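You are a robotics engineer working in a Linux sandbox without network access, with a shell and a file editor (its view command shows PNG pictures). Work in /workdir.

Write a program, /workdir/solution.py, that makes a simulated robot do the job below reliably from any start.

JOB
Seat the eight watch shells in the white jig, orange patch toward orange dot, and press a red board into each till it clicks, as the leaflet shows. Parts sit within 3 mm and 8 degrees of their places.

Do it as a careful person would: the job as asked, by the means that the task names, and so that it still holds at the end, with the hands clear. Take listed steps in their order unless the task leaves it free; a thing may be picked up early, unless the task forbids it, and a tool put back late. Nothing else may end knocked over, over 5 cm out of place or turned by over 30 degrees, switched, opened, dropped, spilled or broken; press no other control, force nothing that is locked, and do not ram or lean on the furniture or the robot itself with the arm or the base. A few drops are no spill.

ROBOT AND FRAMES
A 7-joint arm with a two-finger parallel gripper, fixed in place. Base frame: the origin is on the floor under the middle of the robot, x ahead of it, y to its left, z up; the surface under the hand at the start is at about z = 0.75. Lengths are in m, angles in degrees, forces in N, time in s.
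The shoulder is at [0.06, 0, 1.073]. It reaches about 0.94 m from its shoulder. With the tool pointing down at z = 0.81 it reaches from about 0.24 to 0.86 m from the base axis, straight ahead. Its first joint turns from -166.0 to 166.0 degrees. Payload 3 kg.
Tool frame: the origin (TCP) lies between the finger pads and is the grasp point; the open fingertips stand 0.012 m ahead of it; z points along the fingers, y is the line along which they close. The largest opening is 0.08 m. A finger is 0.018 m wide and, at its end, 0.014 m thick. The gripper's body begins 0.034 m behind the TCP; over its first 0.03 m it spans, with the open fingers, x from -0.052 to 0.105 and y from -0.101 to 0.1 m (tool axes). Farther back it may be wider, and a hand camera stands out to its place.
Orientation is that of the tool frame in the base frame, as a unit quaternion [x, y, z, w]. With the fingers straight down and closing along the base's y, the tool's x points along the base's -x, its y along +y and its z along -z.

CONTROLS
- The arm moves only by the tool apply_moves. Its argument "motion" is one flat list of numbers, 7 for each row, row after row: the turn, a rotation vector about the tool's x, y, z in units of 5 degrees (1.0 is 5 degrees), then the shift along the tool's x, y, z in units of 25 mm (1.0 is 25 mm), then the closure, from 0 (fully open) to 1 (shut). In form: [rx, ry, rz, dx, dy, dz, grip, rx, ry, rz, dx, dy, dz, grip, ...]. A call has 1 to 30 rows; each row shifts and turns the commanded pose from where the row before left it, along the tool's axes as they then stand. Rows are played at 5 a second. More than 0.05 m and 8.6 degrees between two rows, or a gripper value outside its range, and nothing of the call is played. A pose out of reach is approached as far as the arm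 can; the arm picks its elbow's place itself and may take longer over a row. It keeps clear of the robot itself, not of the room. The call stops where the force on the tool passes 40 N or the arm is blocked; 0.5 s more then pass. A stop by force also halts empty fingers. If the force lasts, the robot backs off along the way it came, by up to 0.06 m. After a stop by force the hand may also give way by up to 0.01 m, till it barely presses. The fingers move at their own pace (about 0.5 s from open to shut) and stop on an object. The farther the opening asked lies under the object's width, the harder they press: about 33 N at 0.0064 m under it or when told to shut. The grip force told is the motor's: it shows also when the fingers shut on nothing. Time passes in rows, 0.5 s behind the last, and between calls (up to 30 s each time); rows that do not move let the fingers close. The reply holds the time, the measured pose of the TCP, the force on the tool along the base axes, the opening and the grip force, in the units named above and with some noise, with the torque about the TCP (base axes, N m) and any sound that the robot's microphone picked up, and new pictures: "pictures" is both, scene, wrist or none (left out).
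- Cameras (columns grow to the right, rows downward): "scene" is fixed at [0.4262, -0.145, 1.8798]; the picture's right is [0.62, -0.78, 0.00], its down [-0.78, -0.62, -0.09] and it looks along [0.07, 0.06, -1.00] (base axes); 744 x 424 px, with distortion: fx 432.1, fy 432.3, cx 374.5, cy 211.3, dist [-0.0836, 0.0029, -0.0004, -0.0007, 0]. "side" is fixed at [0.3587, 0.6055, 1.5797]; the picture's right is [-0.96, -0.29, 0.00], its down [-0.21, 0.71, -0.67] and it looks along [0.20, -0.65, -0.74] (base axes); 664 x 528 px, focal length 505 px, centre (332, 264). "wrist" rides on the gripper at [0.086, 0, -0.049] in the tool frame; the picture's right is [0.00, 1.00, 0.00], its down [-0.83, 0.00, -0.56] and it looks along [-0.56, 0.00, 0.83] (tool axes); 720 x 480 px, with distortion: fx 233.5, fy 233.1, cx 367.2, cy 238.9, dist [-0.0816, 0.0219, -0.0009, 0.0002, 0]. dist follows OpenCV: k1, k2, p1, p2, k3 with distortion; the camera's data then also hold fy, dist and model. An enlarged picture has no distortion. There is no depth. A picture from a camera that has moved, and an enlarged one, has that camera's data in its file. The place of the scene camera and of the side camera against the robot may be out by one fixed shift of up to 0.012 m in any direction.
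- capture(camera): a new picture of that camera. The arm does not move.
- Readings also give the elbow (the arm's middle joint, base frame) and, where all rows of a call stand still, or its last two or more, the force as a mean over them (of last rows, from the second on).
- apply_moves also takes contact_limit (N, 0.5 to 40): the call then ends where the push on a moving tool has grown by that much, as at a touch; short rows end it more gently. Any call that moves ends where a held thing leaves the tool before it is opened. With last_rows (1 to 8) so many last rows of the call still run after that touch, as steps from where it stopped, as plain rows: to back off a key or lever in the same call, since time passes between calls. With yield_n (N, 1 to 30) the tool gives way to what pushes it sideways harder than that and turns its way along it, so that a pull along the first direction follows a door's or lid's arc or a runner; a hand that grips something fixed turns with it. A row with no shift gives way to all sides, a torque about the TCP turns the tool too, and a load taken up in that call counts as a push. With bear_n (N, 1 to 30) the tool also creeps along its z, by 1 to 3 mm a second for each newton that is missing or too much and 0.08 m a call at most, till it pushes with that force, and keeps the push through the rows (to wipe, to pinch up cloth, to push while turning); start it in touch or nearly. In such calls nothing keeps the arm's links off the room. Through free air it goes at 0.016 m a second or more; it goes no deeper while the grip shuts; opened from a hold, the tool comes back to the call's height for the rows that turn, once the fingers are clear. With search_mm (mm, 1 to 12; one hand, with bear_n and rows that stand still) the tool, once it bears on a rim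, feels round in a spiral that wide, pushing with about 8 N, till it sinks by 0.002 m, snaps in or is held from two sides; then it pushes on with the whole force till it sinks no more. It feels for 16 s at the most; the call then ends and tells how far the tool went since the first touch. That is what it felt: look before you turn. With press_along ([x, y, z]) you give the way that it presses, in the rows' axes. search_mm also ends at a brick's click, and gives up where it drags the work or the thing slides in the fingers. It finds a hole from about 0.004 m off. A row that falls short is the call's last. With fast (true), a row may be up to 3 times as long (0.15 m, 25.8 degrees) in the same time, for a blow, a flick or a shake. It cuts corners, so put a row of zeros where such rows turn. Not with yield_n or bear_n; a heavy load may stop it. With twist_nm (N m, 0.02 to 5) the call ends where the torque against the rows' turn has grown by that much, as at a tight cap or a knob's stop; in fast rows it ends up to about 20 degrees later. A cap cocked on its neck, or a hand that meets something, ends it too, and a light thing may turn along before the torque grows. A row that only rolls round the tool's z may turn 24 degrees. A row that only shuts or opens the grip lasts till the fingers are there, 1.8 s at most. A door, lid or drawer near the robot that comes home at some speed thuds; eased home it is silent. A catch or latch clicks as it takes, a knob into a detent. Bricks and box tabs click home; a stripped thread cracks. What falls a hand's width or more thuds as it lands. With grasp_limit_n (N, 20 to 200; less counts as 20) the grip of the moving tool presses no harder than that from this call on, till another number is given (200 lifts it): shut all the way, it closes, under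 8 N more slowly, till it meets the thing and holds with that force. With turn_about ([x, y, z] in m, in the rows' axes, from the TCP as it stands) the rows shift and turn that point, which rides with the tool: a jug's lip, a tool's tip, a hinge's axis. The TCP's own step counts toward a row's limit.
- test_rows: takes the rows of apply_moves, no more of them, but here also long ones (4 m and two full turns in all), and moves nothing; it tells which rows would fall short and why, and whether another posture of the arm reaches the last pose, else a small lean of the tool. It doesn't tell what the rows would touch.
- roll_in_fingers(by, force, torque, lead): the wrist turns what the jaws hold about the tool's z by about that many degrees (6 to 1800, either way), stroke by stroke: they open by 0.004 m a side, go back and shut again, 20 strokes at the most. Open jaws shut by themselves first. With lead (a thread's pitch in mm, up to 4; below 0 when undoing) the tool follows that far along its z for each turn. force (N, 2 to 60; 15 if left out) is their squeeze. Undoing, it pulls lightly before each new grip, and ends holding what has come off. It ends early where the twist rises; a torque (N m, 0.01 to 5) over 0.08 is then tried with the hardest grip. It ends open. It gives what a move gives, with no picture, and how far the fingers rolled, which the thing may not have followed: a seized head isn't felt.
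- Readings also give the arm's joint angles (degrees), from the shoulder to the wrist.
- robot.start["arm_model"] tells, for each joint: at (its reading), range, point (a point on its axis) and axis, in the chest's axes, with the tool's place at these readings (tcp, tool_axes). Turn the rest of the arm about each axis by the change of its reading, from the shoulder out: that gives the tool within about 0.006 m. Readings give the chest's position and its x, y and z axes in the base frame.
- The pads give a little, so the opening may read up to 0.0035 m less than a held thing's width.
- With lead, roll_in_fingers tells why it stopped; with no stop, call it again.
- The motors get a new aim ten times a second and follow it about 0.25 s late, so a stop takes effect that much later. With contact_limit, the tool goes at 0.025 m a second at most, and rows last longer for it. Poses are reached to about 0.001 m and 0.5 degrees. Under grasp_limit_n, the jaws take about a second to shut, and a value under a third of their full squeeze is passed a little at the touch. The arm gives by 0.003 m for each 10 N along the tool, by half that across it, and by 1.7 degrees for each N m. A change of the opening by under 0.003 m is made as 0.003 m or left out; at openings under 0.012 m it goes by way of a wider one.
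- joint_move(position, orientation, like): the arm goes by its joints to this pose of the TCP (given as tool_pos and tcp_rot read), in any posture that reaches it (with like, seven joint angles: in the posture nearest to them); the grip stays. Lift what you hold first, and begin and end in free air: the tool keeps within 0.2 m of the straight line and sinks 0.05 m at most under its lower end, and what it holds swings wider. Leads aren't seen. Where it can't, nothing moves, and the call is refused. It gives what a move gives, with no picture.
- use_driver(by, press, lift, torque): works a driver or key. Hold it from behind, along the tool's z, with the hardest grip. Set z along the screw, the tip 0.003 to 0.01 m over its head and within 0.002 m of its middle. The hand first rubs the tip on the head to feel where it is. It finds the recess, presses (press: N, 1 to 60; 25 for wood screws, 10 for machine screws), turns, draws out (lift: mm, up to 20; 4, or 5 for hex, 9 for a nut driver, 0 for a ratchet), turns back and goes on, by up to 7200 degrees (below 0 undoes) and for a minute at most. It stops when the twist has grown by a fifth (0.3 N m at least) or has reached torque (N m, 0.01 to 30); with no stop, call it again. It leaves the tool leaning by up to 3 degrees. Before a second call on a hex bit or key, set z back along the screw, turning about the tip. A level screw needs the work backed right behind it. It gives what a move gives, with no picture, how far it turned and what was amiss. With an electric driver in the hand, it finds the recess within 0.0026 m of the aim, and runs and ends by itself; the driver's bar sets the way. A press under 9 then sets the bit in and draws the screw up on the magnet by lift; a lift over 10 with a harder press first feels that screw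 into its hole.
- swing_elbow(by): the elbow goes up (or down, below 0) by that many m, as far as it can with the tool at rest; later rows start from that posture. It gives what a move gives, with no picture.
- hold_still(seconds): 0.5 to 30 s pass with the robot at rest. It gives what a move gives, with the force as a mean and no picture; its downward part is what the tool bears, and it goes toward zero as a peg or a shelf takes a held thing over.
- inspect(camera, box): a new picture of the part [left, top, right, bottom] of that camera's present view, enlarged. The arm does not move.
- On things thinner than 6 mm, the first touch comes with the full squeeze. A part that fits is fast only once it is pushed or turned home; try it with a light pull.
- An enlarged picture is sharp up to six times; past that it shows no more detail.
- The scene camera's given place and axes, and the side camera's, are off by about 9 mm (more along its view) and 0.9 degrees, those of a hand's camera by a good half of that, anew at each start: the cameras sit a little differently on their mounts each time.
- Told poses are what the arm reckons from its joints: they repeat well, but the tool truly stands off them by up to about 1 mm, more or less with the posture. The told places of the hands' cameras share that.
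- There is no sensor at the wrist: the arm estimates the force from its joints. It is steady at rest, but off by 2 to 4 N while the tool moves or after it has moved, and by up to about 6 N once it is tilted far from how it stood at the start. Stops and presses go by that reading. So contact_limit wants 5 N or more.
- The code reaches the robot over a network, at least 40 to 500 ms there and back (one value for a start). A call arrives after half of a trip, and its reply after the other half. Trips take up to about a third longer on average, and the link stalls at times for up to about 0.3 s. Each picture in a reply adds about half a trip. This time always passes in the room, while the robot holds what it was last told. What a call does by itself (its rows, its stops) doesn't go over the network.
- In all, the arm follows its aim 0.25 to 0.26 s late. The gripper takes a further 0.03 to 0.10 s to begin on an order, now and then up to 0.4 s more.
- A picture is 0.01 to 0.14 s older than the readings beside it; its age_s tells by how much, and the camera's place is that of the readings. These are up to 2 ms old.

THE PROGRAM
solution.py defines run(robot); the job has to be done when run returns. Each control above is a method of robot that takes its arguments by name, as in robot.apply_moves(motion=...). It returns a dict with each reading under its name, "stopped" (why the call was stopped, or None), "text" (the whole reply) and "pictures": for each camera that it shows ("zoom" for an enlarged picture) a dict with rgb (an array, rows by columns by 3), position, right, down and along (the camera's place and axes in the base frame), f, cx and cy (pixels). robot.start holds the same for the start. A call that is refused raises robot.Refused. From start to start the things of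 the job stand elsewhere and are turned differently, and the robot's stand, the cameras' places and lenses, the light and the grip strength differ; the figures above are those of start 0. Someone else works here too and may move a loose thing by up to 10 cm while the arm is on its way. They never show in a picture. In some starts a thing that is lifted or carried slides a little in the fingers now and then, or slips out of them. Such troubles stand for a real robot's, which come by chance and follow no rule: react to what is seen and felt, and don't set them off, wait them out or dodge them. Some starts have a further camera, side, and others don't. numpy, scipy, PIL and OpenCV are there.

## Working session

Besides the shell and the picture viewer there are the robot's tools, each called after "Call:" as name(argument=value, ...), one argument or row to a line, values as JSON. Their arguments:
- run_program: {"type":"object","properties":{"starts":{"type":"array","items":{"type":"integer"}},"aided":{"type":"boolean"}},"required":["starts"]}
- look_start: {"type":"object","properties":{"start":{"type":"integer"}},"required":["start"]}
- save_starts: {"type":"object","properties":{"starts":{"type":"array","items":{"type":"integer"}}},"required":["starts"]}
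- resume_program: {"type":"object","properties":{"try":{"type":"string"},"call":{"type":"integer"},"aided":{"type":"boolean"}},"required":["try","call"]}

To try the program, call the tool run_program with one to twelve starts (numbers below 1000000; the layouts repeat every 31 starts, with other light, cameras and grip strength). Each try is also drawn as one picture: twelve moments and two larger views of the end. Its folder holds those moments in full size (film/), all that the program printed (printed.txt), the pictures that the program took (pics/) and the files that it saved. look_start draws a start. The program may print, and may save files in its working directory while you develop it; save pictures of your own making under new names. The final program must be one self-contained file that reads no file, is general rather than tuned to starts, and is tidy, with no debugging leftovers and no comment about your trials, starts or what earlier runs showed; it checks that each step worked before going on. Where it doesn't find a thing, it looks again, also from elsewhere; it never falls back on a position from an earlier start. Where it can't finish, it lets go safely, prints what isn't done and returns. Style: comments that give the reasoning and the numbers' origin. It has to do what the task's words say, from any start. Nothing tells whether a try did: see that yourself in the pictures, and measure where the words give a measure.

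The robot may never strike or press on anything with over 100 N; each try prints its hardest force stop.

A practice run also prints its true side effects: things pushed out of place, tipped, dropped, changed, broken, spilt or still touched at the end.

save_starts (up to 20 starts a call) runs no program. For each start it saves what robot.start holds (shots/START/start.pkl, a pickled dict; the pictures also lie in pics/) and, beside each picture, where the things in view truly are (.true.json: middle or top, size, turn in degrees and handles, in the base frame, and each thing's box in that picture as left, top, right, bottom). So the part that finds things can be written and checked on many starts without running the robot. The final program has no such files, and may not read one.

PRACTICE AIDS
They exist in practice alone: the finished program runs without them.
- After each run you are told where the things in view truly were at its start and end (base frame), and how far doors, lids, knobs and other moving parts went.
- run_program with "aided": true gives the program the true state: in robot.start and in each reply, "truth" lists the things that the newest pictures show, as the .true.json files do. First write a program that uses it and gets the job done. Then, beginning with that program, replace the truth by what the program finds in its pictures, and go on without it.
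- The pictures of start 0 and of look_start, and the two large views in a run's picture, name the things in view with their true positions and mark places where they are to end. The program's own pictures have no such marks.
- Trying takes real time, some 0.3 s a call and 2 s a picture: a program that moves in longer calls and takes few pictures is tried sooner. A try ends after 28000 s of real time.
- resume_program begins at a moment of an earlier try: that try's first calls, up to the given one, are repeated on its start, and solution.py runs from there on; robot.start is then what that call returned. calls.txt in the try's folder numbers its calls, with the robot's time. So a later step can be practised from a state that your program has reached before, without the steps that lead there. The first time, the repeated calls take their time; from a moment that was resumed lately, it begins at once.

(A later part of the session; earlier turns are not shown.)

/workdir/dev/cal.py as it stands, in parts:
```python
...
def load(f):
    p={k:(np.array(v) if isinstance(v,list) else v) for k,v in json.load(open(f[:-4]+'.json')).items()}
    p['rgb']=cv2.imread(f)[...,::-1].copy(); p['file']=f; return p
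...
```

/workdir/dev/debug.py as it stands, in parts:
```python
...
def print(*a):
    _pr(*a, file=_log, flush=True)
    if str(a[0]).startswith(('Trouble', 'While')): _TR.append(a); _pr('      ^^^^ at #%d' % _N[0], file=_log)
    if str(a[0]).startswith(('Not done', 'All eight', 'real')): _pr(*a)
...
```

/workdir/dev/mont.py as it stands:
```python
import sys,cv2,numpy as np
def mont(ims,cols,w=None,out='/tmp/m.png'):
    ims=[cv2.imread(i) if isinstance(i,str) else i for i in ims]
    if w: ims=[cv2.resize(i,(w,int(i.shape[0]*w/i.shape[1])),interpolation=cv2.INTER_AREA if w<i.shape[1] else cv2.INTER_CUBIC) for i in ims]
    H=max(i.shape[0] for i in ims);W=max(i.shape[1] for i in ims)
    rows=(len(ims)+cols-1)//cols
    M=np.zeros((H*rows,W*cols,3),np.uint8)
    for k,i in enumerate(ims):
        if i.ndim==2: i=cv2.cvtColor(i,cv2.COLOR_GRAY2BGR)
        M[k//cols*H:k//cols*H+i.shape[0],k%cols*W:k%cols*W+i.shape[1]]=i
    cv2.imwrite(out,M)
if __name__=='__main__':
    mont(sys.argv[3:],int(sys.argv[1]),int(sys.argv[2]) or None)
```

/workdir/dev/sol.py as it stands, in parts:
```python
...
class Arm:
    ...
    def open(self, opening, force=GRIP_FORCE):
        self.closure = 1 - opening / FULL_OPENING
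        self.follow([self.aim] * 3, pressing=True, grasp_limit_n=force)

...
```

```bash
cd /workdir && ls dev runs && cat dev/debug.py dev/t6.py dev/t6b.py dev/t7.py dev/t7p.py dev/wl.sh dev/pc.py dev/ed.py
```

```text
dev:
base.py
cal.py
debug.py
ed.py
exp1.py
fitm.py
gs.py
joint.py
mont.py
ov.py
pc.py
po.py
sol.py
sv.py
t1.py
t2.py
t3.py
t4.py
t5.py
t6.py
t6b.py
t7.py
t7p.py
tv.py
wl.sh

runs:
002_start1
003_start0
004_start1
005_start1
006_start1
007_start1
008_start1
009_start1
010_start0
010_start10
010_start11
010_start12
010_start2
010_start3
010_start4
010_start5
010_start6
010_start7
010_start8
010_start9
011_start0
011_start10
011_start11
011_start12
011_start2
011_start3
011_start4
011_start5
011_start6
011_start7
011_start8
011_start9
012_start0
013_start12
013_start14
013_start2
013_start3
013_start8
014_start12
014_start2
014_start3
014_start8
015_start12
015_start2
015_start8
016_start12
016_start2
016_start3
016_start8
017_start12
017_start2
017_start3
017_start8
018_start12
018_start2
018_start3
018_start8
020_start105
020_start12
020_start136
020_start43
020_start74


# ======== practice-only logging ========
import time as _time, traceback as _tb, pickle as _pk
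np.set_printoptions(suppress=True, linewidth=200)
_J = []
_calls = open('readings.txt', 'w')
_pr, _log, _TR = print, open('log.txt', 'w'), []
def print(*a):
    _pr(*a, file=_log, flush=True)
    if str(a[0]).startswith(('Trouble', 'While')): _TR.append(a); _pr('      ^^^^ at #%d' % _N[0], file=_log)
    if str(a[0]).startswith(('Not done', 'All eight', 'real')): _pr(*a)
def _t(): return '%6.1f' % _J[0].arm.reading['time_s'] if _J else ''
def _p(T): return 'None' if T is None else '%s yaw %.1f tilt %.1f' % ((T[:3,3]*1000).round(1), heading(T[:3,0]), tilt(T))
_N = [0]
def _wrap(cls, name, after=None, before=None):
    f = getattr(cls, name) if isinstance(cls, type) else cls[name]
    def g(*a, **k):
        if before: print(_t(), '#%d' % _N[0], name, '>', before(*a, **k))
        r = f(*a, **k)
        if after:
            s = after(r, *a, **k)
            if s is not None: print(_t(), '#%d' % _N[0], '  ', name, s)
        return r
    if isinstance(cls, type): setattr(cls, name, g)
    else: cls[name] = g
_S = [0]
_rf = refine
def refine(*a, **k):
    r = _rf(*a, **k); _S[0] = max(_S[0], r[0]); return r
def _share():
    s = _S[0]; _S[0] = 0; return 'share %.2f' % s
_wrap(Job, '__init__', lambda r, s, robot: _J.append(s))
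_wrap(Job, 'fill', before=lambda s, k, n: '======== %s %d' % (k.name, n))
_wrap(Job, 'look_at', lambda r, s, k, p, **kw: '%s near %s: %s %s' % (k.name, p.round(3), _p(r), _share()))
_wrap(Job, 'look_again', lambda r, s, k, g, *a: '%s: %s %s | vs guess %s' % (k.name, _p(r), _share(), '' if r is None else _p(inv(g) @ r)))
_wrap(Job, 'pick', lambda r, s, parts: 'held %s w %.1f joints %s' % (_p(inv(s.load.pose) @ DOWN), s.arm.opening*1000, s.arm.reading['joint angles']))
_wrap(Job, 'set_aside', lambda r, s: _p(r.pose), before=lambda s: 'ASIDE')
_wrap(Job, 'find_seat', lambda r, s, k, n: 'vs nest ' + _p(inv(s.jig @ NESTS[n]) @ r) + str(s.arm.reading['joint angles']))
_wrap(Job, 'note', lambda r, s, k, f: None if r is None or r.nest is None else 'IN NEST %d %s %s' % (r.nest, k.name, _p(inv(s.jig @ NESTS[r.nest]) @ f)))
def _sv(r, s):
    h = s.heights(); cv2.imwrite('map%d.png' % s.surveys, np.uint8(np.clip((h - s.terrain.table) * 7000 + 30, 0, 255))[::-1])
    _pk.dump(dict(jig=s.jig, corr=s.arm.correction, heights=cv2.imencode('.png', np.uint16(s.terrain.heights*10000))[1], parts=[(p.kind.name, p.pose, p.nest) for p in s.parts]), open('survey%d.pkl' % s.surveys, 'wb'))
    return 'SURVEY blue %s leaflet %s parts %s' % ([_p(b) for b in s.terrain.blue], None if s.terrain.leaflet is None else s.terrain.leaflet[:2].round(3).tolist(), Counter(p.kind.name for p in s.parts))
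_wrap(Job, 'survey', _sv)
_wrap(Arm, 'feel', lambda r, s, g, *a, **k: 'left %s F %s %s' % (((s.tool[:3,3]-g[:3,3])*1000).round(1), s.reading['ft_force'], s.reading['stopped'] or ''))
def _fo(r, s, poses, pressing=False, **k):
    R = s.reading
    if R['stopped'] or R.get('heard'): return 'stopped=%s heard=%s F %s at %s j %s' % (R['stopped'], R.get('heard'), R['ft_force'], R['tool_pos'], R['joint angles'])
_wrap(Arm, 'follow', _fo)
_wrap(globals(), 'spot_jig', lambda r, v: _p(r))
def _cal(r, views, jig):
    out = 'corr %s %s jig %s' % (Rotation.from_matrix(r[0][:3,:3]).as_rotvec(degrees=True).round(2), (r[0][:3,3]*1000).round(2), _p(r[1]))
    for v in views:
        d = measure_dots(v, r[1]); m = dot_misses(v, r[1], d).reshape(-1, 2)
        out += '\n      %d dots' % len(d) + ('' if not d else ' mean %s sd %s' % (m.mean(0).round(2), m.std(0).round(2)))
    return out
_wrap(globals(), 'calibrate', _cal)
class _R:
    def __init__(s, r): s.r = r; s.start = r.start; s.Refused = r.Refused
    def __getattr__(s, n):
        def f(**k):
            r = getattr(s.r, n)(**k); _N[0] += 1
            _pr(_N[0], n, len(k.get('motion', [])) // 7, *[r.get(q) for q in ('tool_pos', 'tcp_rot', 'ft_force', 'gripper_width', 'gripper_force', 'joint angles', 'stopped')], file=_calls, flush=True)
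            return r
        return f
_run = run
def run(robot):
    t = _time.time(); c = _time.process_time()
    _run(_R(robot)); print('real', round(_time.time() - t), 'cpu', round(_time.process_time() - c), 'troubles', len(_TR))
_wo = way_out
def way_out(L):
    r = _wo(L); j = _J[0]; arm = j.arm; R = j.jig[:3,:3]
    print('@@', '%.0f' % arm.reading['time_s'], _p(L), 'n', (L[:2,2]*57).round(1), 'deep %.1f' % (wedged(L)/MM), 'F', (-np.array(arm.reading['ft_force']) @ R).round(0), 'w %.1f' % (arm.opening*1000), 'h', ((j.load.pose @ shift(*BOARD.grip_at))[[0,2],3]*1000).round(1), '->', r[0][:2].round(1), round(r[1]), int(r[2]))
    return r
_wrap(Job, 'check_load', lambda r, s: None if r else '@@ UNSEEN')
_sg = Terrain.sightings
Terrain.sightings = lambda s, v: [(k, p) for k, p in _sg(s, v) if k is BOARD and np.all(abs(carry(inv(s.jig), [p])[0,:2]) < (0.17, 0.09))]
def _run(robot):
    job = Job(robot); job.find_jig(); job.survey()
    for _ in range(4):
        if not job.in_the_way(): break
        try:
            job.pick(job.in_the_way()); job.check_load(); job.set_aside(); print('@@ done')
        except Trouble as t:
            print('Trouble', t); job.free_hand(); job.survey()
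def work_loose(self):
    arm = self.arm; R = self.jig[:3, :3]
    def where(tag):
        ok = self.check_load(); L = inv(self.jig) @ arm.tool @ self.load.pose
        print('@@', '%.0f' % arm.reading['time_s'], tag, _p(L), 'n', (L[:2,2]*57).round(1), 'motor', (carry(L, [(0.005,-0.022,0.003)])[0]*1000).round(1), 'F', (-np.array(arm.reading['ft_force']) @ R).round(0), 'w %.1f' % (arm.opening*1000), 'h', ((self.load.pose @ shift(*BOARD.grip_at))[[0,2],3]*1000).round(0), '' if ok else 'UNSEEN')
        if wedged(L) < -MM: raise StopIteration
        return L
    arm.open(0, force=200); print('@@ grip', arm.reading['gripper_force'])
    S = [where('start')]; held = self.load.pose
    def go(f, lead=(0,0,0), n=1):
        for _ in range(n):
            turned = R @ Rotation.from_rotvec(lead, degrees=True).as_matrix() @ (S[0] @ inv(held))[:3,:3]
            for i in range(5):
                lack = (R @ np.array(f, float) + arm.reading['ft_force']) / 4 * MM
                goal = pose(turned, arm.aim[:3, 3] + lack / max(1, norm(lack) / (2.5 * MM)))
                arm.follow(line(arm.aim, goal, MM, least=5), pressing=True)
            S[0] = where('%s%s' % (f, lead))
    k = int(np.argmin([norm(np.array(self.robot.start['tool_pos'][:2]) - p) for p in ((0.3923, -0.1102), (0.3801, -0.0668), (0.4797, 0.2245), (0.486, -0.068), (0.4348, 0.2152))]))
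    try:
        for a in PLANS[k]: go(*a)
        go((0,0,0))
    except StopIteration:
        return
    self.release(); raise Trouble('stuck')
Job.work_loose = work_loose
_sg = Terrain.sightings
Terrain.sightings = lambda s, v: [(k, p) for k, p in _sg(s, v) if k is BOARD and norm(p - s.jig[:3, 3]) < 0.1]
def _run(robot):
    job = Job(robot); job.find_jig(); job.survey()
    try:
        job.pick(job.in_the_way()); job.check_load(); job.set_aside(); print('@@ done')
    except Trouble as t:
        print('Trouble', t); job.free_hand()
PLANS = [
 [((0,12,12),(-4,0,0),2), ((0,18,18),(-8,0,0),2), ((12,18,18),(-10,0,0),2)],
 [((0,-30,0),(0,0,0),4), ((22,-10,0),(0,0,-4),3), ((18,0,10),(0,8,0),2)],
 [((15,0,0),(0,0,5),4), ((15,20,0),(0,0,3),3), ((18,0,10),(0,8,0),2)],
 [((20,0,-22),(0,0,0),2), ((20,0,-22),(0,0,-4),3), ((18,0,10),(0,8,0),2)],
 [((0,32,0),(0,0,-5),5), ((-12,28,0),(0,0,-5),4)],
]
r=$1; shift
for s in "$@"; do echo "== $s"; grep -E "@@|stopped=|Trouble" /workdir/runs/${r}_start$s/log.txt | cut -c1-170 | sed 's/^@@ //; s/.*check_load @@//; s/tilt [0-9.]* //; s/  */ /g'; done
import sys,glob; sys.path.insert(0,'/workdir/dev')
from mont import mont
def pics(run):
    "call number -> picture file"
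    fs=sorted([f for f in glob.glob(run+'/pics/*.png') if not f.split('/')[-1].startswith('000_')],key=lambda f:int(f.split('/')[-1].split('_')[0]))
    cs=[int(l.split()[0]) for l in open(run+'/calls.txt') if l.split()[-1] in('inspect','capture')]
    cs=cs[len(cs)-len(fs):]
    return dict(zip(cs,fs))
def R(n):
    n,_,s=str(n).partition('.')
    return glob.glob('/workdir/runs/%03d_start%s'%(int(n),s or '*'))[0]
if __name__=='__main__':
    L=[]
    for a in sys.argv[1:]:
        if '.' in a: P=pics(R(a))
        else: L.append(P[max(c for c in P if c<=int(a))])
    mont(L,min(3,len(L)),560)
A='/workdir/src/a_vision.py'; B='/workdir/src/b_arm.py'; C='/workdir/src/c_place.py'; J='/workdir/src/d_job.py'
def sub(f,a,b,n=1):
    s=open(f).read(); assert s.count(a)==n,(f,a,s.count(a)); open(f,'w').write(s.replace(a,b))
def between(f,a,b,new):
    s=open(f).read(); assert s.count(a)==1,(a,s.count(a)); i=s.index(a); j=s.index(b,i+1) if b else len(s); open(f,'w').write(s[:i]+new+s[j:])
```

```bash
cd /workdir && ls shots | head -80; ls runs/020*; ls runs/020*/pics | head -50; ls pics | head
```

```text
0
1
10
105
11
12
13
136
14
15
2
3
33
39
4
43
5
6
7
74
8
9
runs/020_start105:
calls.txt
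film
film.png
log.txt
map1.png
pics
printed.txt
readings.txt
solution.py
survey1.pkl

runs/020_start12:
calls.txt
film
film.png
log.txt
map1.png
pics
printed.txt
readings.txt
solution.py
survey1.pkl

runs/020_start136:
calls.txt
film
film.png
log.txt
map1.png
pics
printed.txt
readings.txt
solution.py
survey1.pkl

runs/020_start43:
calls.txt
film
film.png
log.txt
map1.png
pics
printed.txt
readings.txt
solution.py
survey1.pkl

runs/020_start74:
calls.txt
film
film.png
log.txt
map1.png
pics
printed.txt
readings.txt
solution.py
survey1.pkl
runs/020_start105/pics:
000_scene.json
000_scene.png
000_side.json
000_side.png
000_wrist.json
000_wrist.png
001_scene.json
001_scene.png
003_wrist.json
003_wrist.png
006_wrist.json
006_wrist.png
008_wrist.json
008_wrist.png
011_wrist.json
011_wrist.png
013_wrist.json
013_wrist.png
016_wrist.json
016_wrist.png
019_wrist.json
019_wrist.png
021_wrist.json
021_wrist.png
025_wrist.json
025_wrist.png
027_wrist.json
027_wrist.png
032_wrist.json
032_wrist.png
035_zoom.json
035_zoom.png
039_zoom.json
039_zoom.png
043_zoom.json
043_zoom.png
047_zoom.json
047_zoom.png
054_zoom.json
054_zoom.png
061_zoom.json
061_zoom.png
069_zoom.json
069_zoom.png
076_zoom.json
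076_zoom.png
083_zoom.json
083_zoom.png
090_zoom.json
```

```bash
cd /workdir && cat runs/020_start136/log.txt | cut -c1-220 | head -60; python3 dev/pc.py 20.136 35 39 47 60 80 110; ls shots/12 shots/12/pics
```

```text
   6.8 #4    spot_jig [614.6 -61.2 762. ] yaw -90.1 tilt 0.0
  39.8 #20    calibrate corr [0.33 0.91 0.  ] [ 1.83 -4.26 -7.74] jig [610.  -47.  762.2] yaw -89.8 tilt 0.0
      5 dots mean [0.05 0.06] sd [0.07 0.06]
      5 dots mean [ 0.04 -0.08] sd [0.06 0.07]
      3 dots mean [-0.2  0.1] sd [0.04 0.09]
      3 dots mean [ 0.16 -0.13] sd [0.03 0.01]
      5 dots mean [-0.06  0.03] sd [0.09 0.03]
      7 dots mean [0.05 0.06] sd [0.06 0.08]
      5 dots mean [-0.07 -0.08] sd [0.03 0.09]
  67.2 #33    look_at board near [ 0.589 -0.116  0.772]: [ 595.6 -116.   761.6] yaw -168.5 tilt 3.8 share 0.78
  67.2 #33    survey SURVEY blue ['[534.2 263.1 750.2] yaw 178.2 tilt 0.0', '[ 650.7 -372.4  750.2] yaw 0.2 tilt 0.0'] leaflet [[0.815, 0.166, 0.75], [0.816, -0.264, 0.75]] parts Counter({'board': 1})
  76.3 #36    look_again board: [ 595.1 -116.3  762.1] yaw -168.7 tilt 3.4 share 0.76 | vs guess [0.5 0.2 0.5] yaw -0.2 tilt 0.5
  81.4 #39    look_again board: [ 595.1 -116.1  762.3] yaw -168.6 tilt 3.6 share 0.81 | vs guess [ 0.  -0.2  0.2] yaw 0.0 tilt 0.3
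  87.1 #42    feel left [ 0.3 -0.5  1.1] F [-1.1, -1.3, 6.6] 
@@ grip 42.0
  90.3 #45    look_again board: [ 595.5 -115.7  761.8] yaw -169.5 tilt 3.1 share 0.79 | vs guess [-2.1 -0.9 -0.8] yaw -0.7 tilt 0.6
@@ 90 start [ 68.7 -14.7  -0.4] yaw -79.7 tilt 3.1 n [2.8 1.3] motor [ 48.1 -23.4   3.8] F [-0.  4. -7.] w 2.5 h [-2. 10.] 
  99.0 #51    look_again board: [ 596.2 -115.7  761.5] yaw -170.7 tilt 3.1 share 0.80 | vs guess [ 0.2 -0.8 -0.2] yaw 2.8 tilt 1.3
@@ 99 (0, 32, 0)(0, 0, -5) [ 68.6 -14.   -0.7] yaw -80.9 tilt 3.1 n [3.  0.7] motor [ 47.9 -22.4   3.5] F [-1. 29. -2.] w 2.7 h [-3. 10.] 
 107.6 #57    look_again board: [ 596.1 -115.7  761.8] yaw -170.1 tilt 3.3 share 0.83 | vs guess [ 0.3 -0.9  0.3] yaw 1.6 tilt 0.7
@@ 108 (0, 32, 0)(0, 0, -5) [ 68.6 -14.1  -0.3] yaw -80.3 tilt 3.3 n [3.2 0.8] motor [ 48.  -22.6   3.9] F [ 0. 32.  0.] w 2.9 h [-2. 10.] 
 116.3 #63    look_again board: [ 596.3 -115.6  761.5] yaw -169.6 tilt 3.1 share 0.84 | vs guess [-0.1 -0.1 -0.3] yaw 0.0 tilt 0.3
@@ 116 (0, 32, 0)(0, 0, -5) [ 68.5 -13.8  -0.6] yaw -79.7 tilt 3.1 n [2.9 0.9] motor [ 48.  -22.6   3.6] F [ 0. 32.  0.] w 3.1 h [-2. 10.] 
 125.0 #69    look_again board: [ 596.2 -115.5  761.8] yaw -169.6 tilt 3.2 share 0.81 | vs guess [0.2 0.  0.2] yaw -0.5 tilt 0.3
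@@ 125 (0, 32, 0)(0, 0, -5) [ 68.4 -14.   -0.4] yaw -79.7 tilt 3.2 n [3.1 0.9] motor [ 47.9 -22.8   3.9] F [ 1. 32. -0.] w 3.0 h [-2. 10.] 
 133.7 #75    look_again board: [ 596.4 -115.7  761.7] yaw -169.4 tilt 3.2 share 0.82 | vs guess [-0.2  0.4 -0. ] yaw -0.3 tilt 0.5
@@ 134 (0, 32, 0)(0, 0, -5) [ 68.6 -13.8  -0.5] yaw -79.6 tilt 3.2 n [3.1 0.7] motor [ 48.1 -22.6   3.7] F [ 2. 33. -3.] w 3.0 h [-2. 10.] 
 142.4 #81    look_again board: [ 596.  -115.7  761.8] yaw -170.5 tilt 3.3 share 0.82 | vs guess [0.1 0.1 0.1] yaw -0.4 tilt 0.5
@@ 142 (-12, 28, 0)(0, 0, -5) [ 68.6 -14.2  -0.4] yaw -80.7 tilt 3.3 n [3.2 0.7] motor [ 47.9 -22.6   3.9] F [-11.  27.   1.] w 2.9 h [-2. 10.] 
 151.1 #87    look_again board: [ 595.8 -115.8  761.7] yaw -172.1 tilt 2.8 share 0.82 | vs guess [-0.2  0.3  0.1] yaw -0.3 tilt 1.0
@@ 151 (-12, 28, 0)(0, 0, -5) [ 68.7 -14.4  -0.5] yaw -82.2 tilt 2.8 n [ 2.8 -0.5] motor [ 47.8 -22.4   3.4] F [-12.  28.  -0.] w 2.7 h [-2. 10.] 
 159.7 #93    look_again board: [ 595.1 -115.8  761.5] yaw -173.6 tilt 2.7 share 0.81 | vs guess [ 0.3 -0.3 -0.5] yaw -0.0 tilt 1.1
@@ 160 (-12, 28, 0)(0, 0, -5) [ 68.7 -15.   -0.7] yaw -83.8 tilt 2.7 n [ 2.7 -0.2] motor [ 47.6 -22.4   3.3] F [-11.  30.   2.] w 2.7 h [-2. 10.] 
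 168.4 #99    look_again board: [ 594.6 -115.7  761.7] yaw -175.0 tilt 3.1 share 0.83 | vs guess [0.1 0.  0.1] yaw 0.1 tilt 0.5
@@ 168 (-12, 28, 0)(0, 0, -5) [ 68.6 -15.5  -0.5] yaw -85.1 tilt 3.1 n [ 3.  -0.4] motor [ 47.3 -22.4   3.6] F [-13.  28.   1.] w 2.7 h [-2. 10.] 
 177.1 #105    look_again board: [ 594.3 -115.9  761.7] yaw -174.9 tilt 3.2 share 0.83 | vs guess [0.  1.5 0.1] yaw -2.6 tilt 0.3
@@ 177 (0, 0, 0)(0, 0, 0) [ 68.8 -15.8  -0.5] yaw -85.0 tilt 3.2 n [ 3.2 -0.6] motor [ 47.5 -22.8   3.6] F [-2.  3.  1.] w 2.5 h [-2. 10.] 
Trouble stuck
      ^^^^ at #109
real 136 cpu 4 troubles 1
shots/12:
pics
start.pkl

shots/12/pics:
000_scene.json
000_scene.png
000_scene.true.json
000_side.json
000_side.png
000_side.true.json
000_wrist.json
000_wrist.png
000_wrist.true.json
```

View /tmp/m.png

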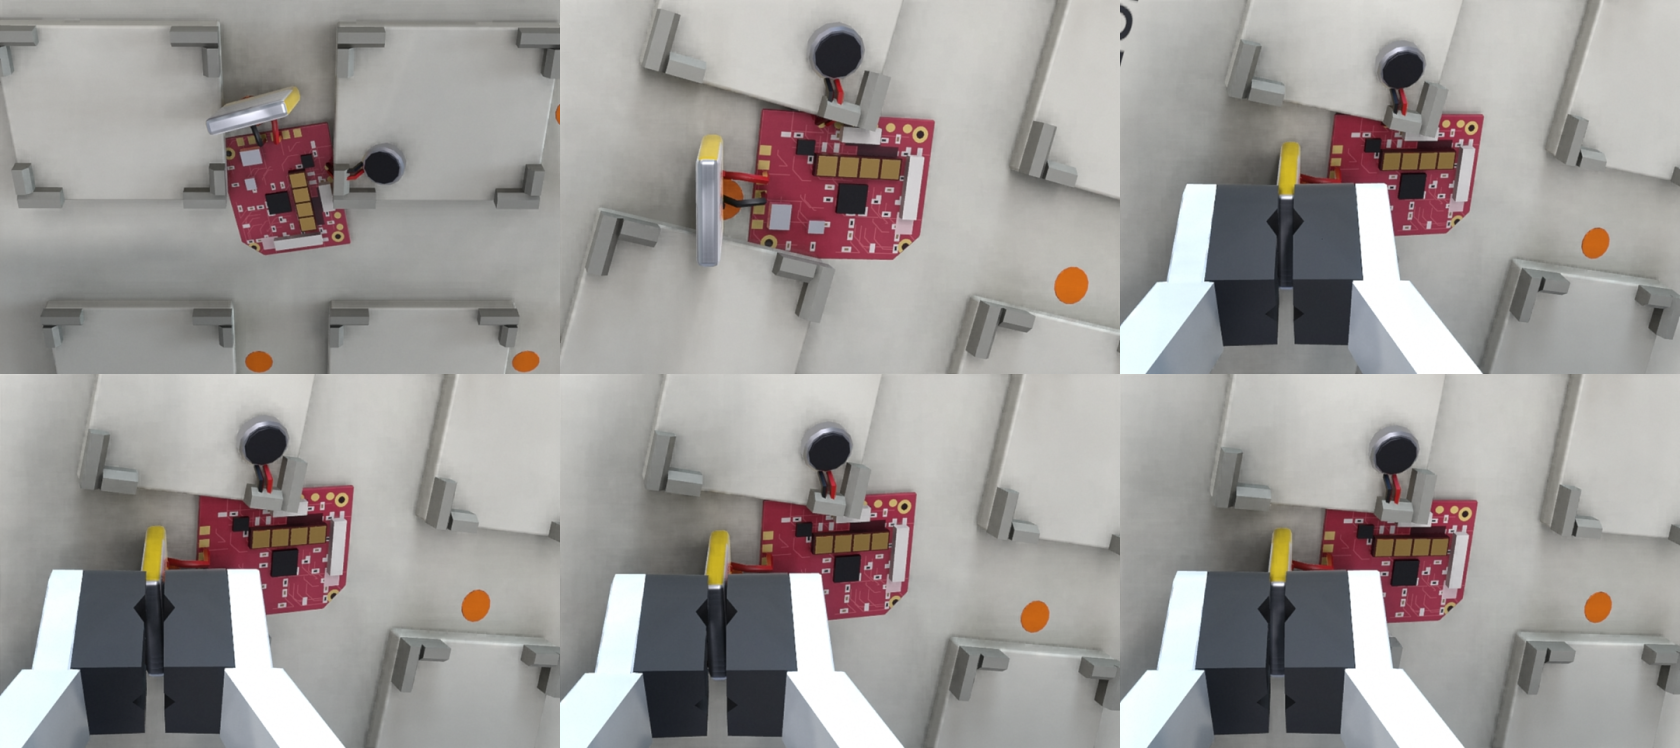

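```bash
cd /workdir && sh dev/wl.sh 020 43 105 | cut -c1-150; python3 - <<'E'
import json
d=json.load(open('shots/12/pics/000_scene.true.json'))
L=d if isinstance(d,list) else d.get('things',d)
for t in L:
    if 'board' in str(t.get('name','')).lower() or 'jig' in str(t.get('name','')): print(t)
E
```

```text
== 43
grip 26.8
77 start [ 69.1 -14.9 -0.2] yaw -79.3 n [3. 0.7] motor [ 48.6 -23.8 4. ] F [ 0. 3. -2.] w 2.6 h [1. 7.] 
86 (0, -30, 0)(0, 0, 0) [ 69.2 -15.9 -0.1] yaw -80.6 n [3.1 0.4] motor [ 48.5 -24.4 4.1] F [ 0. -28. 2.] w 2.9 h [1. 7.] 
95 (0, -30, 0)(0, 0, 0) [ 69.6 -18.1 -0.3] yaw -82.5 n [3.3 0.5] motor [ 48.7 -25.9 4. ] F [ 1. -30. 0.] w 2.9 h [0. 8.] 
104 (0, -30, 0)(0, 0, 0) [ 69.7 -20.2 -0.5] yaw -83.9 n [ 3. -0.4] motor [ 48.5 -27.5 3.6] F [ 1. -27. -0.] w 2.9 h [-0. 8.] 
113 (0, -30, 0)(0, 0, 0) [ 69.5 -22.3 -0.3] yaw -85.7 n [ 2.9 -0.3] motor [ 48.1 -29. 3.7] F [ 2. -29. 1.] w 2.9 h [0. 8.] 
122 (22, -10, 0)(0, 0, -4) [ 69.3 -23.6 -0.4] yaw -88.0 n [ 3. -0.] motor [ 47.6 -29.4 3.8] F [ 20. -12. -1.] w 2.6 h [1. 8.] 
132 (22, -10, 0)(0, 0, -4) [ 69.9 -24.3 -0.7] yaw -88.5 n [ 2.9 -0.3] motor [ 48.2 -29.9 3.4] F [22. -9. -0.] w 2.9 h [-0. 8.] 
141 (22, -10, 0)(0, 0, -4) [ 69.8 -25.2 -0.5] yaw -89.0 n [ 2.9 -0.1] motor [ 48. -30.6 3.6] F [22. -9. 0.] w 2.9 h [0. 8.] 
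150 (18, 0, 10)(0, 8, 0) [ 69.6 -26. -0.5] yaw -89.0 n [2.7 0.3] motor [ 47.9 -31.4 3.6] F [18. 1. 10.] w 2.9 h [1. 9.] 
159 (18, 0, 10)(0, 8, 0) [ 69.6 -25.9 -0.5] yaw -88.5 n [3.1 0. ] motor [ 47.9 -31.5 3.7] F [18. 1. 10.] w 2.9 h [1. 9.] 
168 (0, 0, 0)(0, 0, 0) [ 69.2 -26.3 -0.3] yaw -88.8 n [2.8 0. ] motor [ 47.5 -31.8 3.7] F [3. 3. 1.] w 2.6 h [2. 9.] 
Trouble stuck
== 105
grip 24.8
85 start [ 69.1 -14.4 -0.4] yaw -79.3 n [3.1 1.2] motor [ 48.6 -23.3 3.9] F [ 1. 6. -5.] w 2.6 h [-1. 9.] 
93 (20, 0, -22)(0, 0, 0) [ 68.9 -14.3 -0.4] yaw -78.7 n [3.3 1.1] motor [ 48.6 -23.4 3.9] F [ 18. 0. -19.] w 2.6 h [-1. 9.] 
101 (20, 0, -22)(0, 0, 0) [ 68.8 -14.1 -0.4] yaw -78.2 n [3.1 1.1] motor [ 48.4 -23.5 3.9] F [ 20. 2. -22.] w 2.6 h [-1. 9.] 
109 (20, 0, -22)(0, 0, -4) [ 69.1 -14.1 -0.4] yaw -78.4 n [3.2 1.2] motor [ 48.8 -23.3 4. ] F [ 21. -1. -22.] w 3.0 h [-1. 9.] 
117 (20, 0, -22)(0, 0, -4) [ 68.9 -13.8 -0.2] yaw -78.5 n [3.2 1.3] motor [ 48.6 -23. 4.1] F [ 19. -2. -21.] w 3.0 h [-1. 9.] 
125 (20, 0, -22)(0, 0, -4) [ 69. -13.7 -0.4] yaw -78.7 n [3.2 1. ] motor [ 48.6 -22.8 3.9] F [ 21. 2. -22.] w 3.0 h [-1. 9.] 
133 (18, 0, 10)(0, 8, 0) [ 68.8 -14.1 -0.8] yaw -78.7 n [2.7 1.5] motor [ 48.4 -23.3 3.4] F [15. -4. 7.] w 2.6 h [ 0. 10.] 
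141 (18, 0, 10)(0, 8, 0) [ 68.9 -13.8 -0.7] yaw -78.7 n [2.9 1.5] motor [ 48.5 -23. 3.6] F [17. -2. 10.] w 2.6 h [-0. 10.] 
149 (0, 0, 0)(0, 0, 0) [ 68.9 -14.3 -0.5] yaw -79.1 n [3. 1.2] motor [ 48.4 -23.2 3.8] F [3. 2. 2.] w 2.6 h [ 1. 11.] 
Trouble stuck
{'name': 'red watch board', 'centre': [0.482, -0.362, 0.761], 'size': [0.047, 0.041, 0.021], 'yaw': -91.0, 'tilt': 0, 'foot_top_z': [0.75, 0.771], 'box': [449, 150, 466, 166]}
{'name': 'red watch board', 'centre': [0.586, -0.11, 0.773], 'size': [0.047, 0.041, 0.021], 'yaw': -169.0, 'tilt': 3, 'foot_top_z': [0.761, 0.785], 'box': [358, 154, 374, 168]}
{'name': 'red watch board', 'centre': [0.45, -0.058, 0.761], 'size': [0.047, 0.041, 0.021], 'yaw': -41.0, 'tilt': 0, 'foot_top_z': [0.75, 0.771]}
{'name': 'red watch board', 'centre': [0.739, -0.496, 0.761], 'size': [0.047, 0.041, 0.021], 'yaw': 3.0, 'tilt': 9, 'foot_top_z': [0.747, 0.775], 'box': [451, 58, 464, 76]}
{'name': 'red watch board', 'centre': [0.639, -0.499, 0.762], 'size': [0.047, 0.041, 0.021], 'yaw': -23.0, 'tilt': 10, 'foot_top_z': [0.747, 0.777], 'box': [467, 85, 481, 103]}
{'name': 'red watch board', 'centre': [0.854, -0.324, 0.761], 'size': [0.047, 0.041, 0.021], 'yaw': -171.0, 'tilt': 0, 'foot_top_z': [0.75, 0.771], 'box': [384, 49, 399, 62]}
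{'name': 'red watch board', 'centre': [0.828, -0.389, 0.761], 'size': [0.047, 0.041, 0.021], 'yaw': 75.0, 'tilt': 0, 'foot_top_z': [0.75, 0.771], 'box': [407, 50, 422, 63]}
{'name': 'red watch board', 'centre': [0.696, -0.337, 0.773], 'size': [0.047, 0.041, 0.021], 'yaw': 123.0, 'tilt': 0, 'foot_top_z': [0.762, 0.783], 'box': [412, 91, 427, 106]}
```

```bash
cd /workdir && python3 dev/pc.py 20.43 60 75 90 100 106 112
```

```text
(no output)
```

View /tmp/m.png

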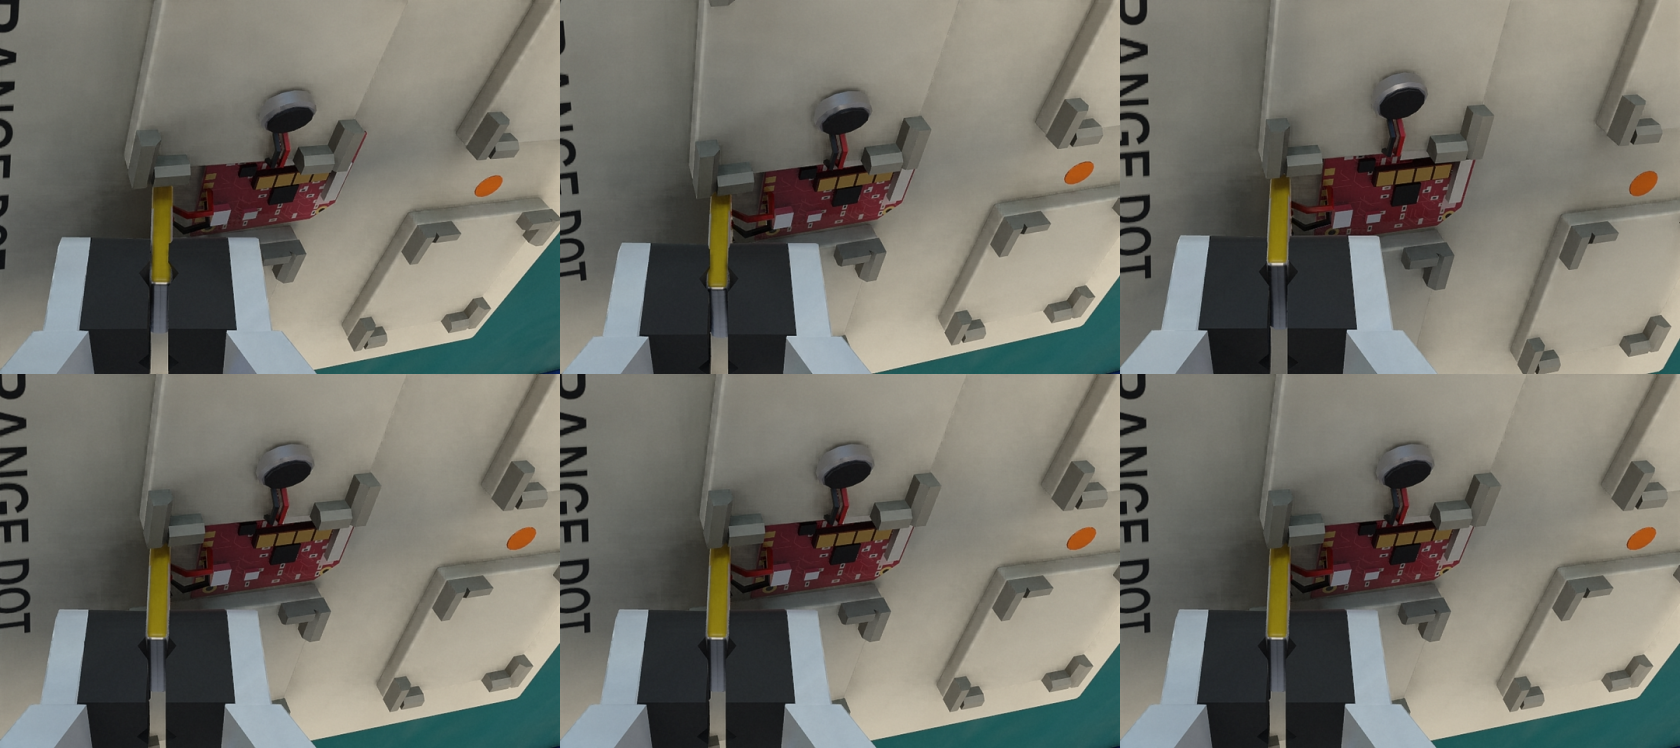

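Call:
save_starts(
  starts=[167,198,229],
)

```text
shots/167: start.pkl, pics/000_scene.true.json, pics/000_wrist.true.json, pics/000_side.true.json
shots/198: start.pkl, pics/000_scene.true.json, pics/000_wrist.true.json, pics/000_side.true.json
shots/229: start.pkl, pics/000_scene.true.json, pics/000_wrist.true.json, pics/000_side.true.json
```

```bash
cd /workdir && sh dev/wl.sh 016 2 | cut -c1-150 | head -40; sh dev/wl.sh 018 2 | cut -c1-130 | awk 'NR%2==1' | head -40
```

```text
== 2
76 [70.9 19.9 0.5] yaw -113.0 n [ 3.8 -0.6] hooked 1.7 other 4.6 F [ 2. 3. -2.] w 2.5 -> [-0.5 -3. ] [-1. 5. 5.]
82 [69.2 20.9 -0.1] yaw -110.9 n [ 3.2 -1.2] hooked 2.9 other 2.8 F [ -2. -18. 7.] w 2.5 -> [ 1. -3.] [-1. 5. 5.]
87 [68.9 20.9 -0.1] yaw -108.2 n [ 3.3 -0.7] hooked 3.1 other 2.1 F [ 3. -20. 9.] w 2.5 -> [ 1.5 -3. ] [-1. 5. 5.]
92 [68.9 20.7 0.1] yaw -105.2 n [ 3.4 -0.1] hooked 2.6 other 1.9 F [ 7. -16. 9.] w 2.5 -> [ 1.5 -3. ] [-2. 5. 5.]
98 [68.9 20.7 0.1] yaw -102.3 n [3.5 0.2] hooked 2.5 other 1.5 F [ 7. -18. 8.] w 2.5 -> [ 1.5 -3. ] [-1. 5. 5.]
103 [68.8 20.5 0.1] yaw -99.7 n [3.4 0.7] hooked 2.3 other 1.0 F [ 8. -16. 9.] w 2.5 -> [ 2. -3.] [-2. 5. 5.]
108 [68.9 19.8 0.7] yaw -96.9 n [2.7 2.7] hooked 2.0 other 0.8 F [ 9. -17. 7.] w 2.5 -> [ 2. -3.] [-2. 5. 5.]
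114 [69. 19.4 0.8] yaw -93.6 n [2.2 3.4] hooked 1.7 other 0.3 F [ 8. -18. 9.] w 2.5 -> [ 2. -3.] [-2. 5. 2.]
119 [68.6 18.1 0.6] yaw -92.2 n [2.6 3.6] hooked 2.0 other 0.7 F [ 10. -15. 7.] w 2.5 -> [ 2.5 -3. ] [-2. 5. 1.]
124 [68.6 16.6 0.7] yaw -91.8 n [2.2 4. ] hooked 1.9 other 0.8 F [ 12. -13. 9.] w 2.5 -> [ 2.5 -3. ] [-3. 4. 1.]
130 [69.6 14.8 -0.2] yaw -90.2 n [-0.3 1.4] hooked 1.1 other 0.4 F [ 11. -12. 11.] w 2.8 -> [ 1.5 -3. ] [-3. 4. -2.]
135 [69.7 12.1 0.7] yaw -91.6 n [-3.1 1.6] hooked 0.8 other 0.5 F [ 10. -14. 10.] w 2.5 -> [ 1. -3.] [-3. 4. -3.]
140 [69.3 9.6 0.7] yaw -92.7 n [-2.8 1.8] hooked 1.0 other 0.3 F [ 8. -17. 8.] w 2.5 -> [ 1. -3.] [-4. 4. -5.]
146 [68.7 6.8 0.4] yaw -94.5 n [-2.5 1.6] hooked 1.2 other 0.1 F [ 7. -16. 9.] w 2.5 -> [ 1.5 -3. ] [-4. 4. -2.]
151 [69. 4.1 0.4] yaw -94.7 n [-2.3 2. ] hooked 0.6 other -0.3 F [ 8. -14. 8.] w 2.5 -> [ 1.5 -2. ] [-1. 5. -1.]
done
== 2
83 [69. 21.7 0.3] yaw -110.4 n [ 3. -1.3] deep 3.5 F [16. -1. -1.] w 3.1 h [0.3 6.9] -> [1. 0.] 20 0
94 [69.4 23.3 -0.4] yaw -101.6 n [ 3.2 -0.6] deep 2.5 F [19. -1. 0.] w 3.1 h [-0.4 7.4] -> [1. 0.] 12 0
105 [69.3 24.5 -1. ] yaw -94.2 n [2.2 1. ] deep 1.8 F [22. 1. -1.] w 2.8 h [-0.6 8.5] -> [1. 0.] 4 0
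115 [69. 23.7 -0.8] yaw -91.9 n [2. 1.4] deep 1.8 F [16. -2. 9.] w 2.8 h [0.1 8.6] -> [1. 0.] 2 0
126 [68.9 22.1 -0.6] yaw -92.2 n [2.3 2.3] deep 1.9 F [13. -0. 12.] w 2.8 h [0.1 9.8] -> [1. 0.] 2 0
137 [68.9 20.4 -0.6] yaw -91.7 n [2. 2.7] deep 1.8 F [14. 1. 11.] w 2.5 h [ 0.1 11.1] -> [1. 0.] 2 0
204 [68.8 18.6 -0.6] yaw -91.4 n [2. 1.9] deep 1.8 F [ 0. 6. -0.] w 2.5 h [-1.7 9.1] -> [1. 0.] 1 0
215 [69.7 16.2 -0.8] yaw -89.2 n [-0.5 0.2] deep 1.1 F [12. 2. 9.] w 2.8 h [-2. 9.9] -> [-1. -0.] -1 0
 224.8 #128 follow stopped=stopped in row 4: the force on the tool passed its limit at 45 N (the readings are from after the stop)
 225.9 #129 follow stopped=stopped in row 3: the force on the tool passed its limit at 53 N (the readings are from after the stop)
282 [70.3 15.6 0.6] yaw -89.7 n [-9. -0.2] deep 0.4 F [-0. 3. 0.] w 2.5 h [-2.8 9.5] -> [-1. -0.] 0 0
288 [70.9 15.4 1.6] yaw -90.3 n [-12.8 -0. ] deep -0.4 F [-9. -1. 8.] w 2.5 h [-2.8 9.5] -> [1. 0.] 0 1
 UNSEEN
304 [70.5 15.4 0.8] yaw -88.6 n [-9.6 -0.1] deep 0.5 F [ 3. -0. 7.] w 2.5 h [-2.8 9.2] -> [1. 0.] 18 1
309 [70.4 16. -0.2] yaw -83.1 n [-6.1 -0.3] deep 2.0 F [7. 1. 4.] w 2.5 h [-2.8 9.2] -> [-1. -0.] -7 0
314 [70.2 15.4 -1.1] yaw -86.0 n [-3.5 0.4] deep 1.5 F [-5. 3. 2.] w 2.5 h [-2.8 9.2] -> [-1. -0.] -4 0
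325 [70. 14.8 -0.7] yaw -90.9 n [-4.4 -0.2] deep 0.7 F [-14. -1. 8.] w 2.5 h [-3. 9.6] -> [-1. -0.] 1 0
336 [69.9 13.5 1.1] yaw -92.5 n [-9.8 0.6] deep 0.6 F [-3. -2. 7.] w 2.5 h [-2.7 9.3] -> [ 0.7 -0.7] -2 1
347 [70.2 12.3 1.3] yaw -89.8 n [-10.3 0.5] deep 0.4 F [-5. -2. 6.] w 2.5 h [-2.6 9.3] -> [1. 0.] 0 1
358 [70.5 12.3 0.1] yaw -87.6 n [-5.9 -0. ] deep 0.8 F [16. 1. 1.] w 2.5 h [-3. 9.5] -> [-1. -0.] -2 0
368 [70.7 11.2 2.1] yaw -89.3 n [-13.4 1.3] deep -0.0 F [-3. 1. 7.] w 2.5 h [-2.5 9.3] -> [1. 0.] 0 1
379 [70.9 11.2 0.4] yaw -85.0 n [-7.7 -0.3] deep 1.0 F [16. 0. 1.] w 2.5 h [-2.8 9.5] -> [-1. -0.] -5 0
Trouble the board is stuck between the nests
 UNSEEN
463 [70.3 9.7 0.8] yaw -90.2 n [-9. 0.2] deep 0.3 F [4. 1. 4.] w 2.5 h [-3.1 9.2] -> [1. 0.] 18 1
473 [70.6 8.7 1. ] yaw -81.1 n [-7. -0.6] deep 2.2 F [ 6. -16. 0.] w 2.5 h [-2.2 8.5] -> [ 0.4 -0.9] 8 1
484 [70.1 3.4 0.7] yaw -79.5 n [-5.2 -0. ] deep 1.6 F [ 0. -17. 1.] w 2.8 h [-2.5 8.1] -> [ 0. -1.] 6 1
```

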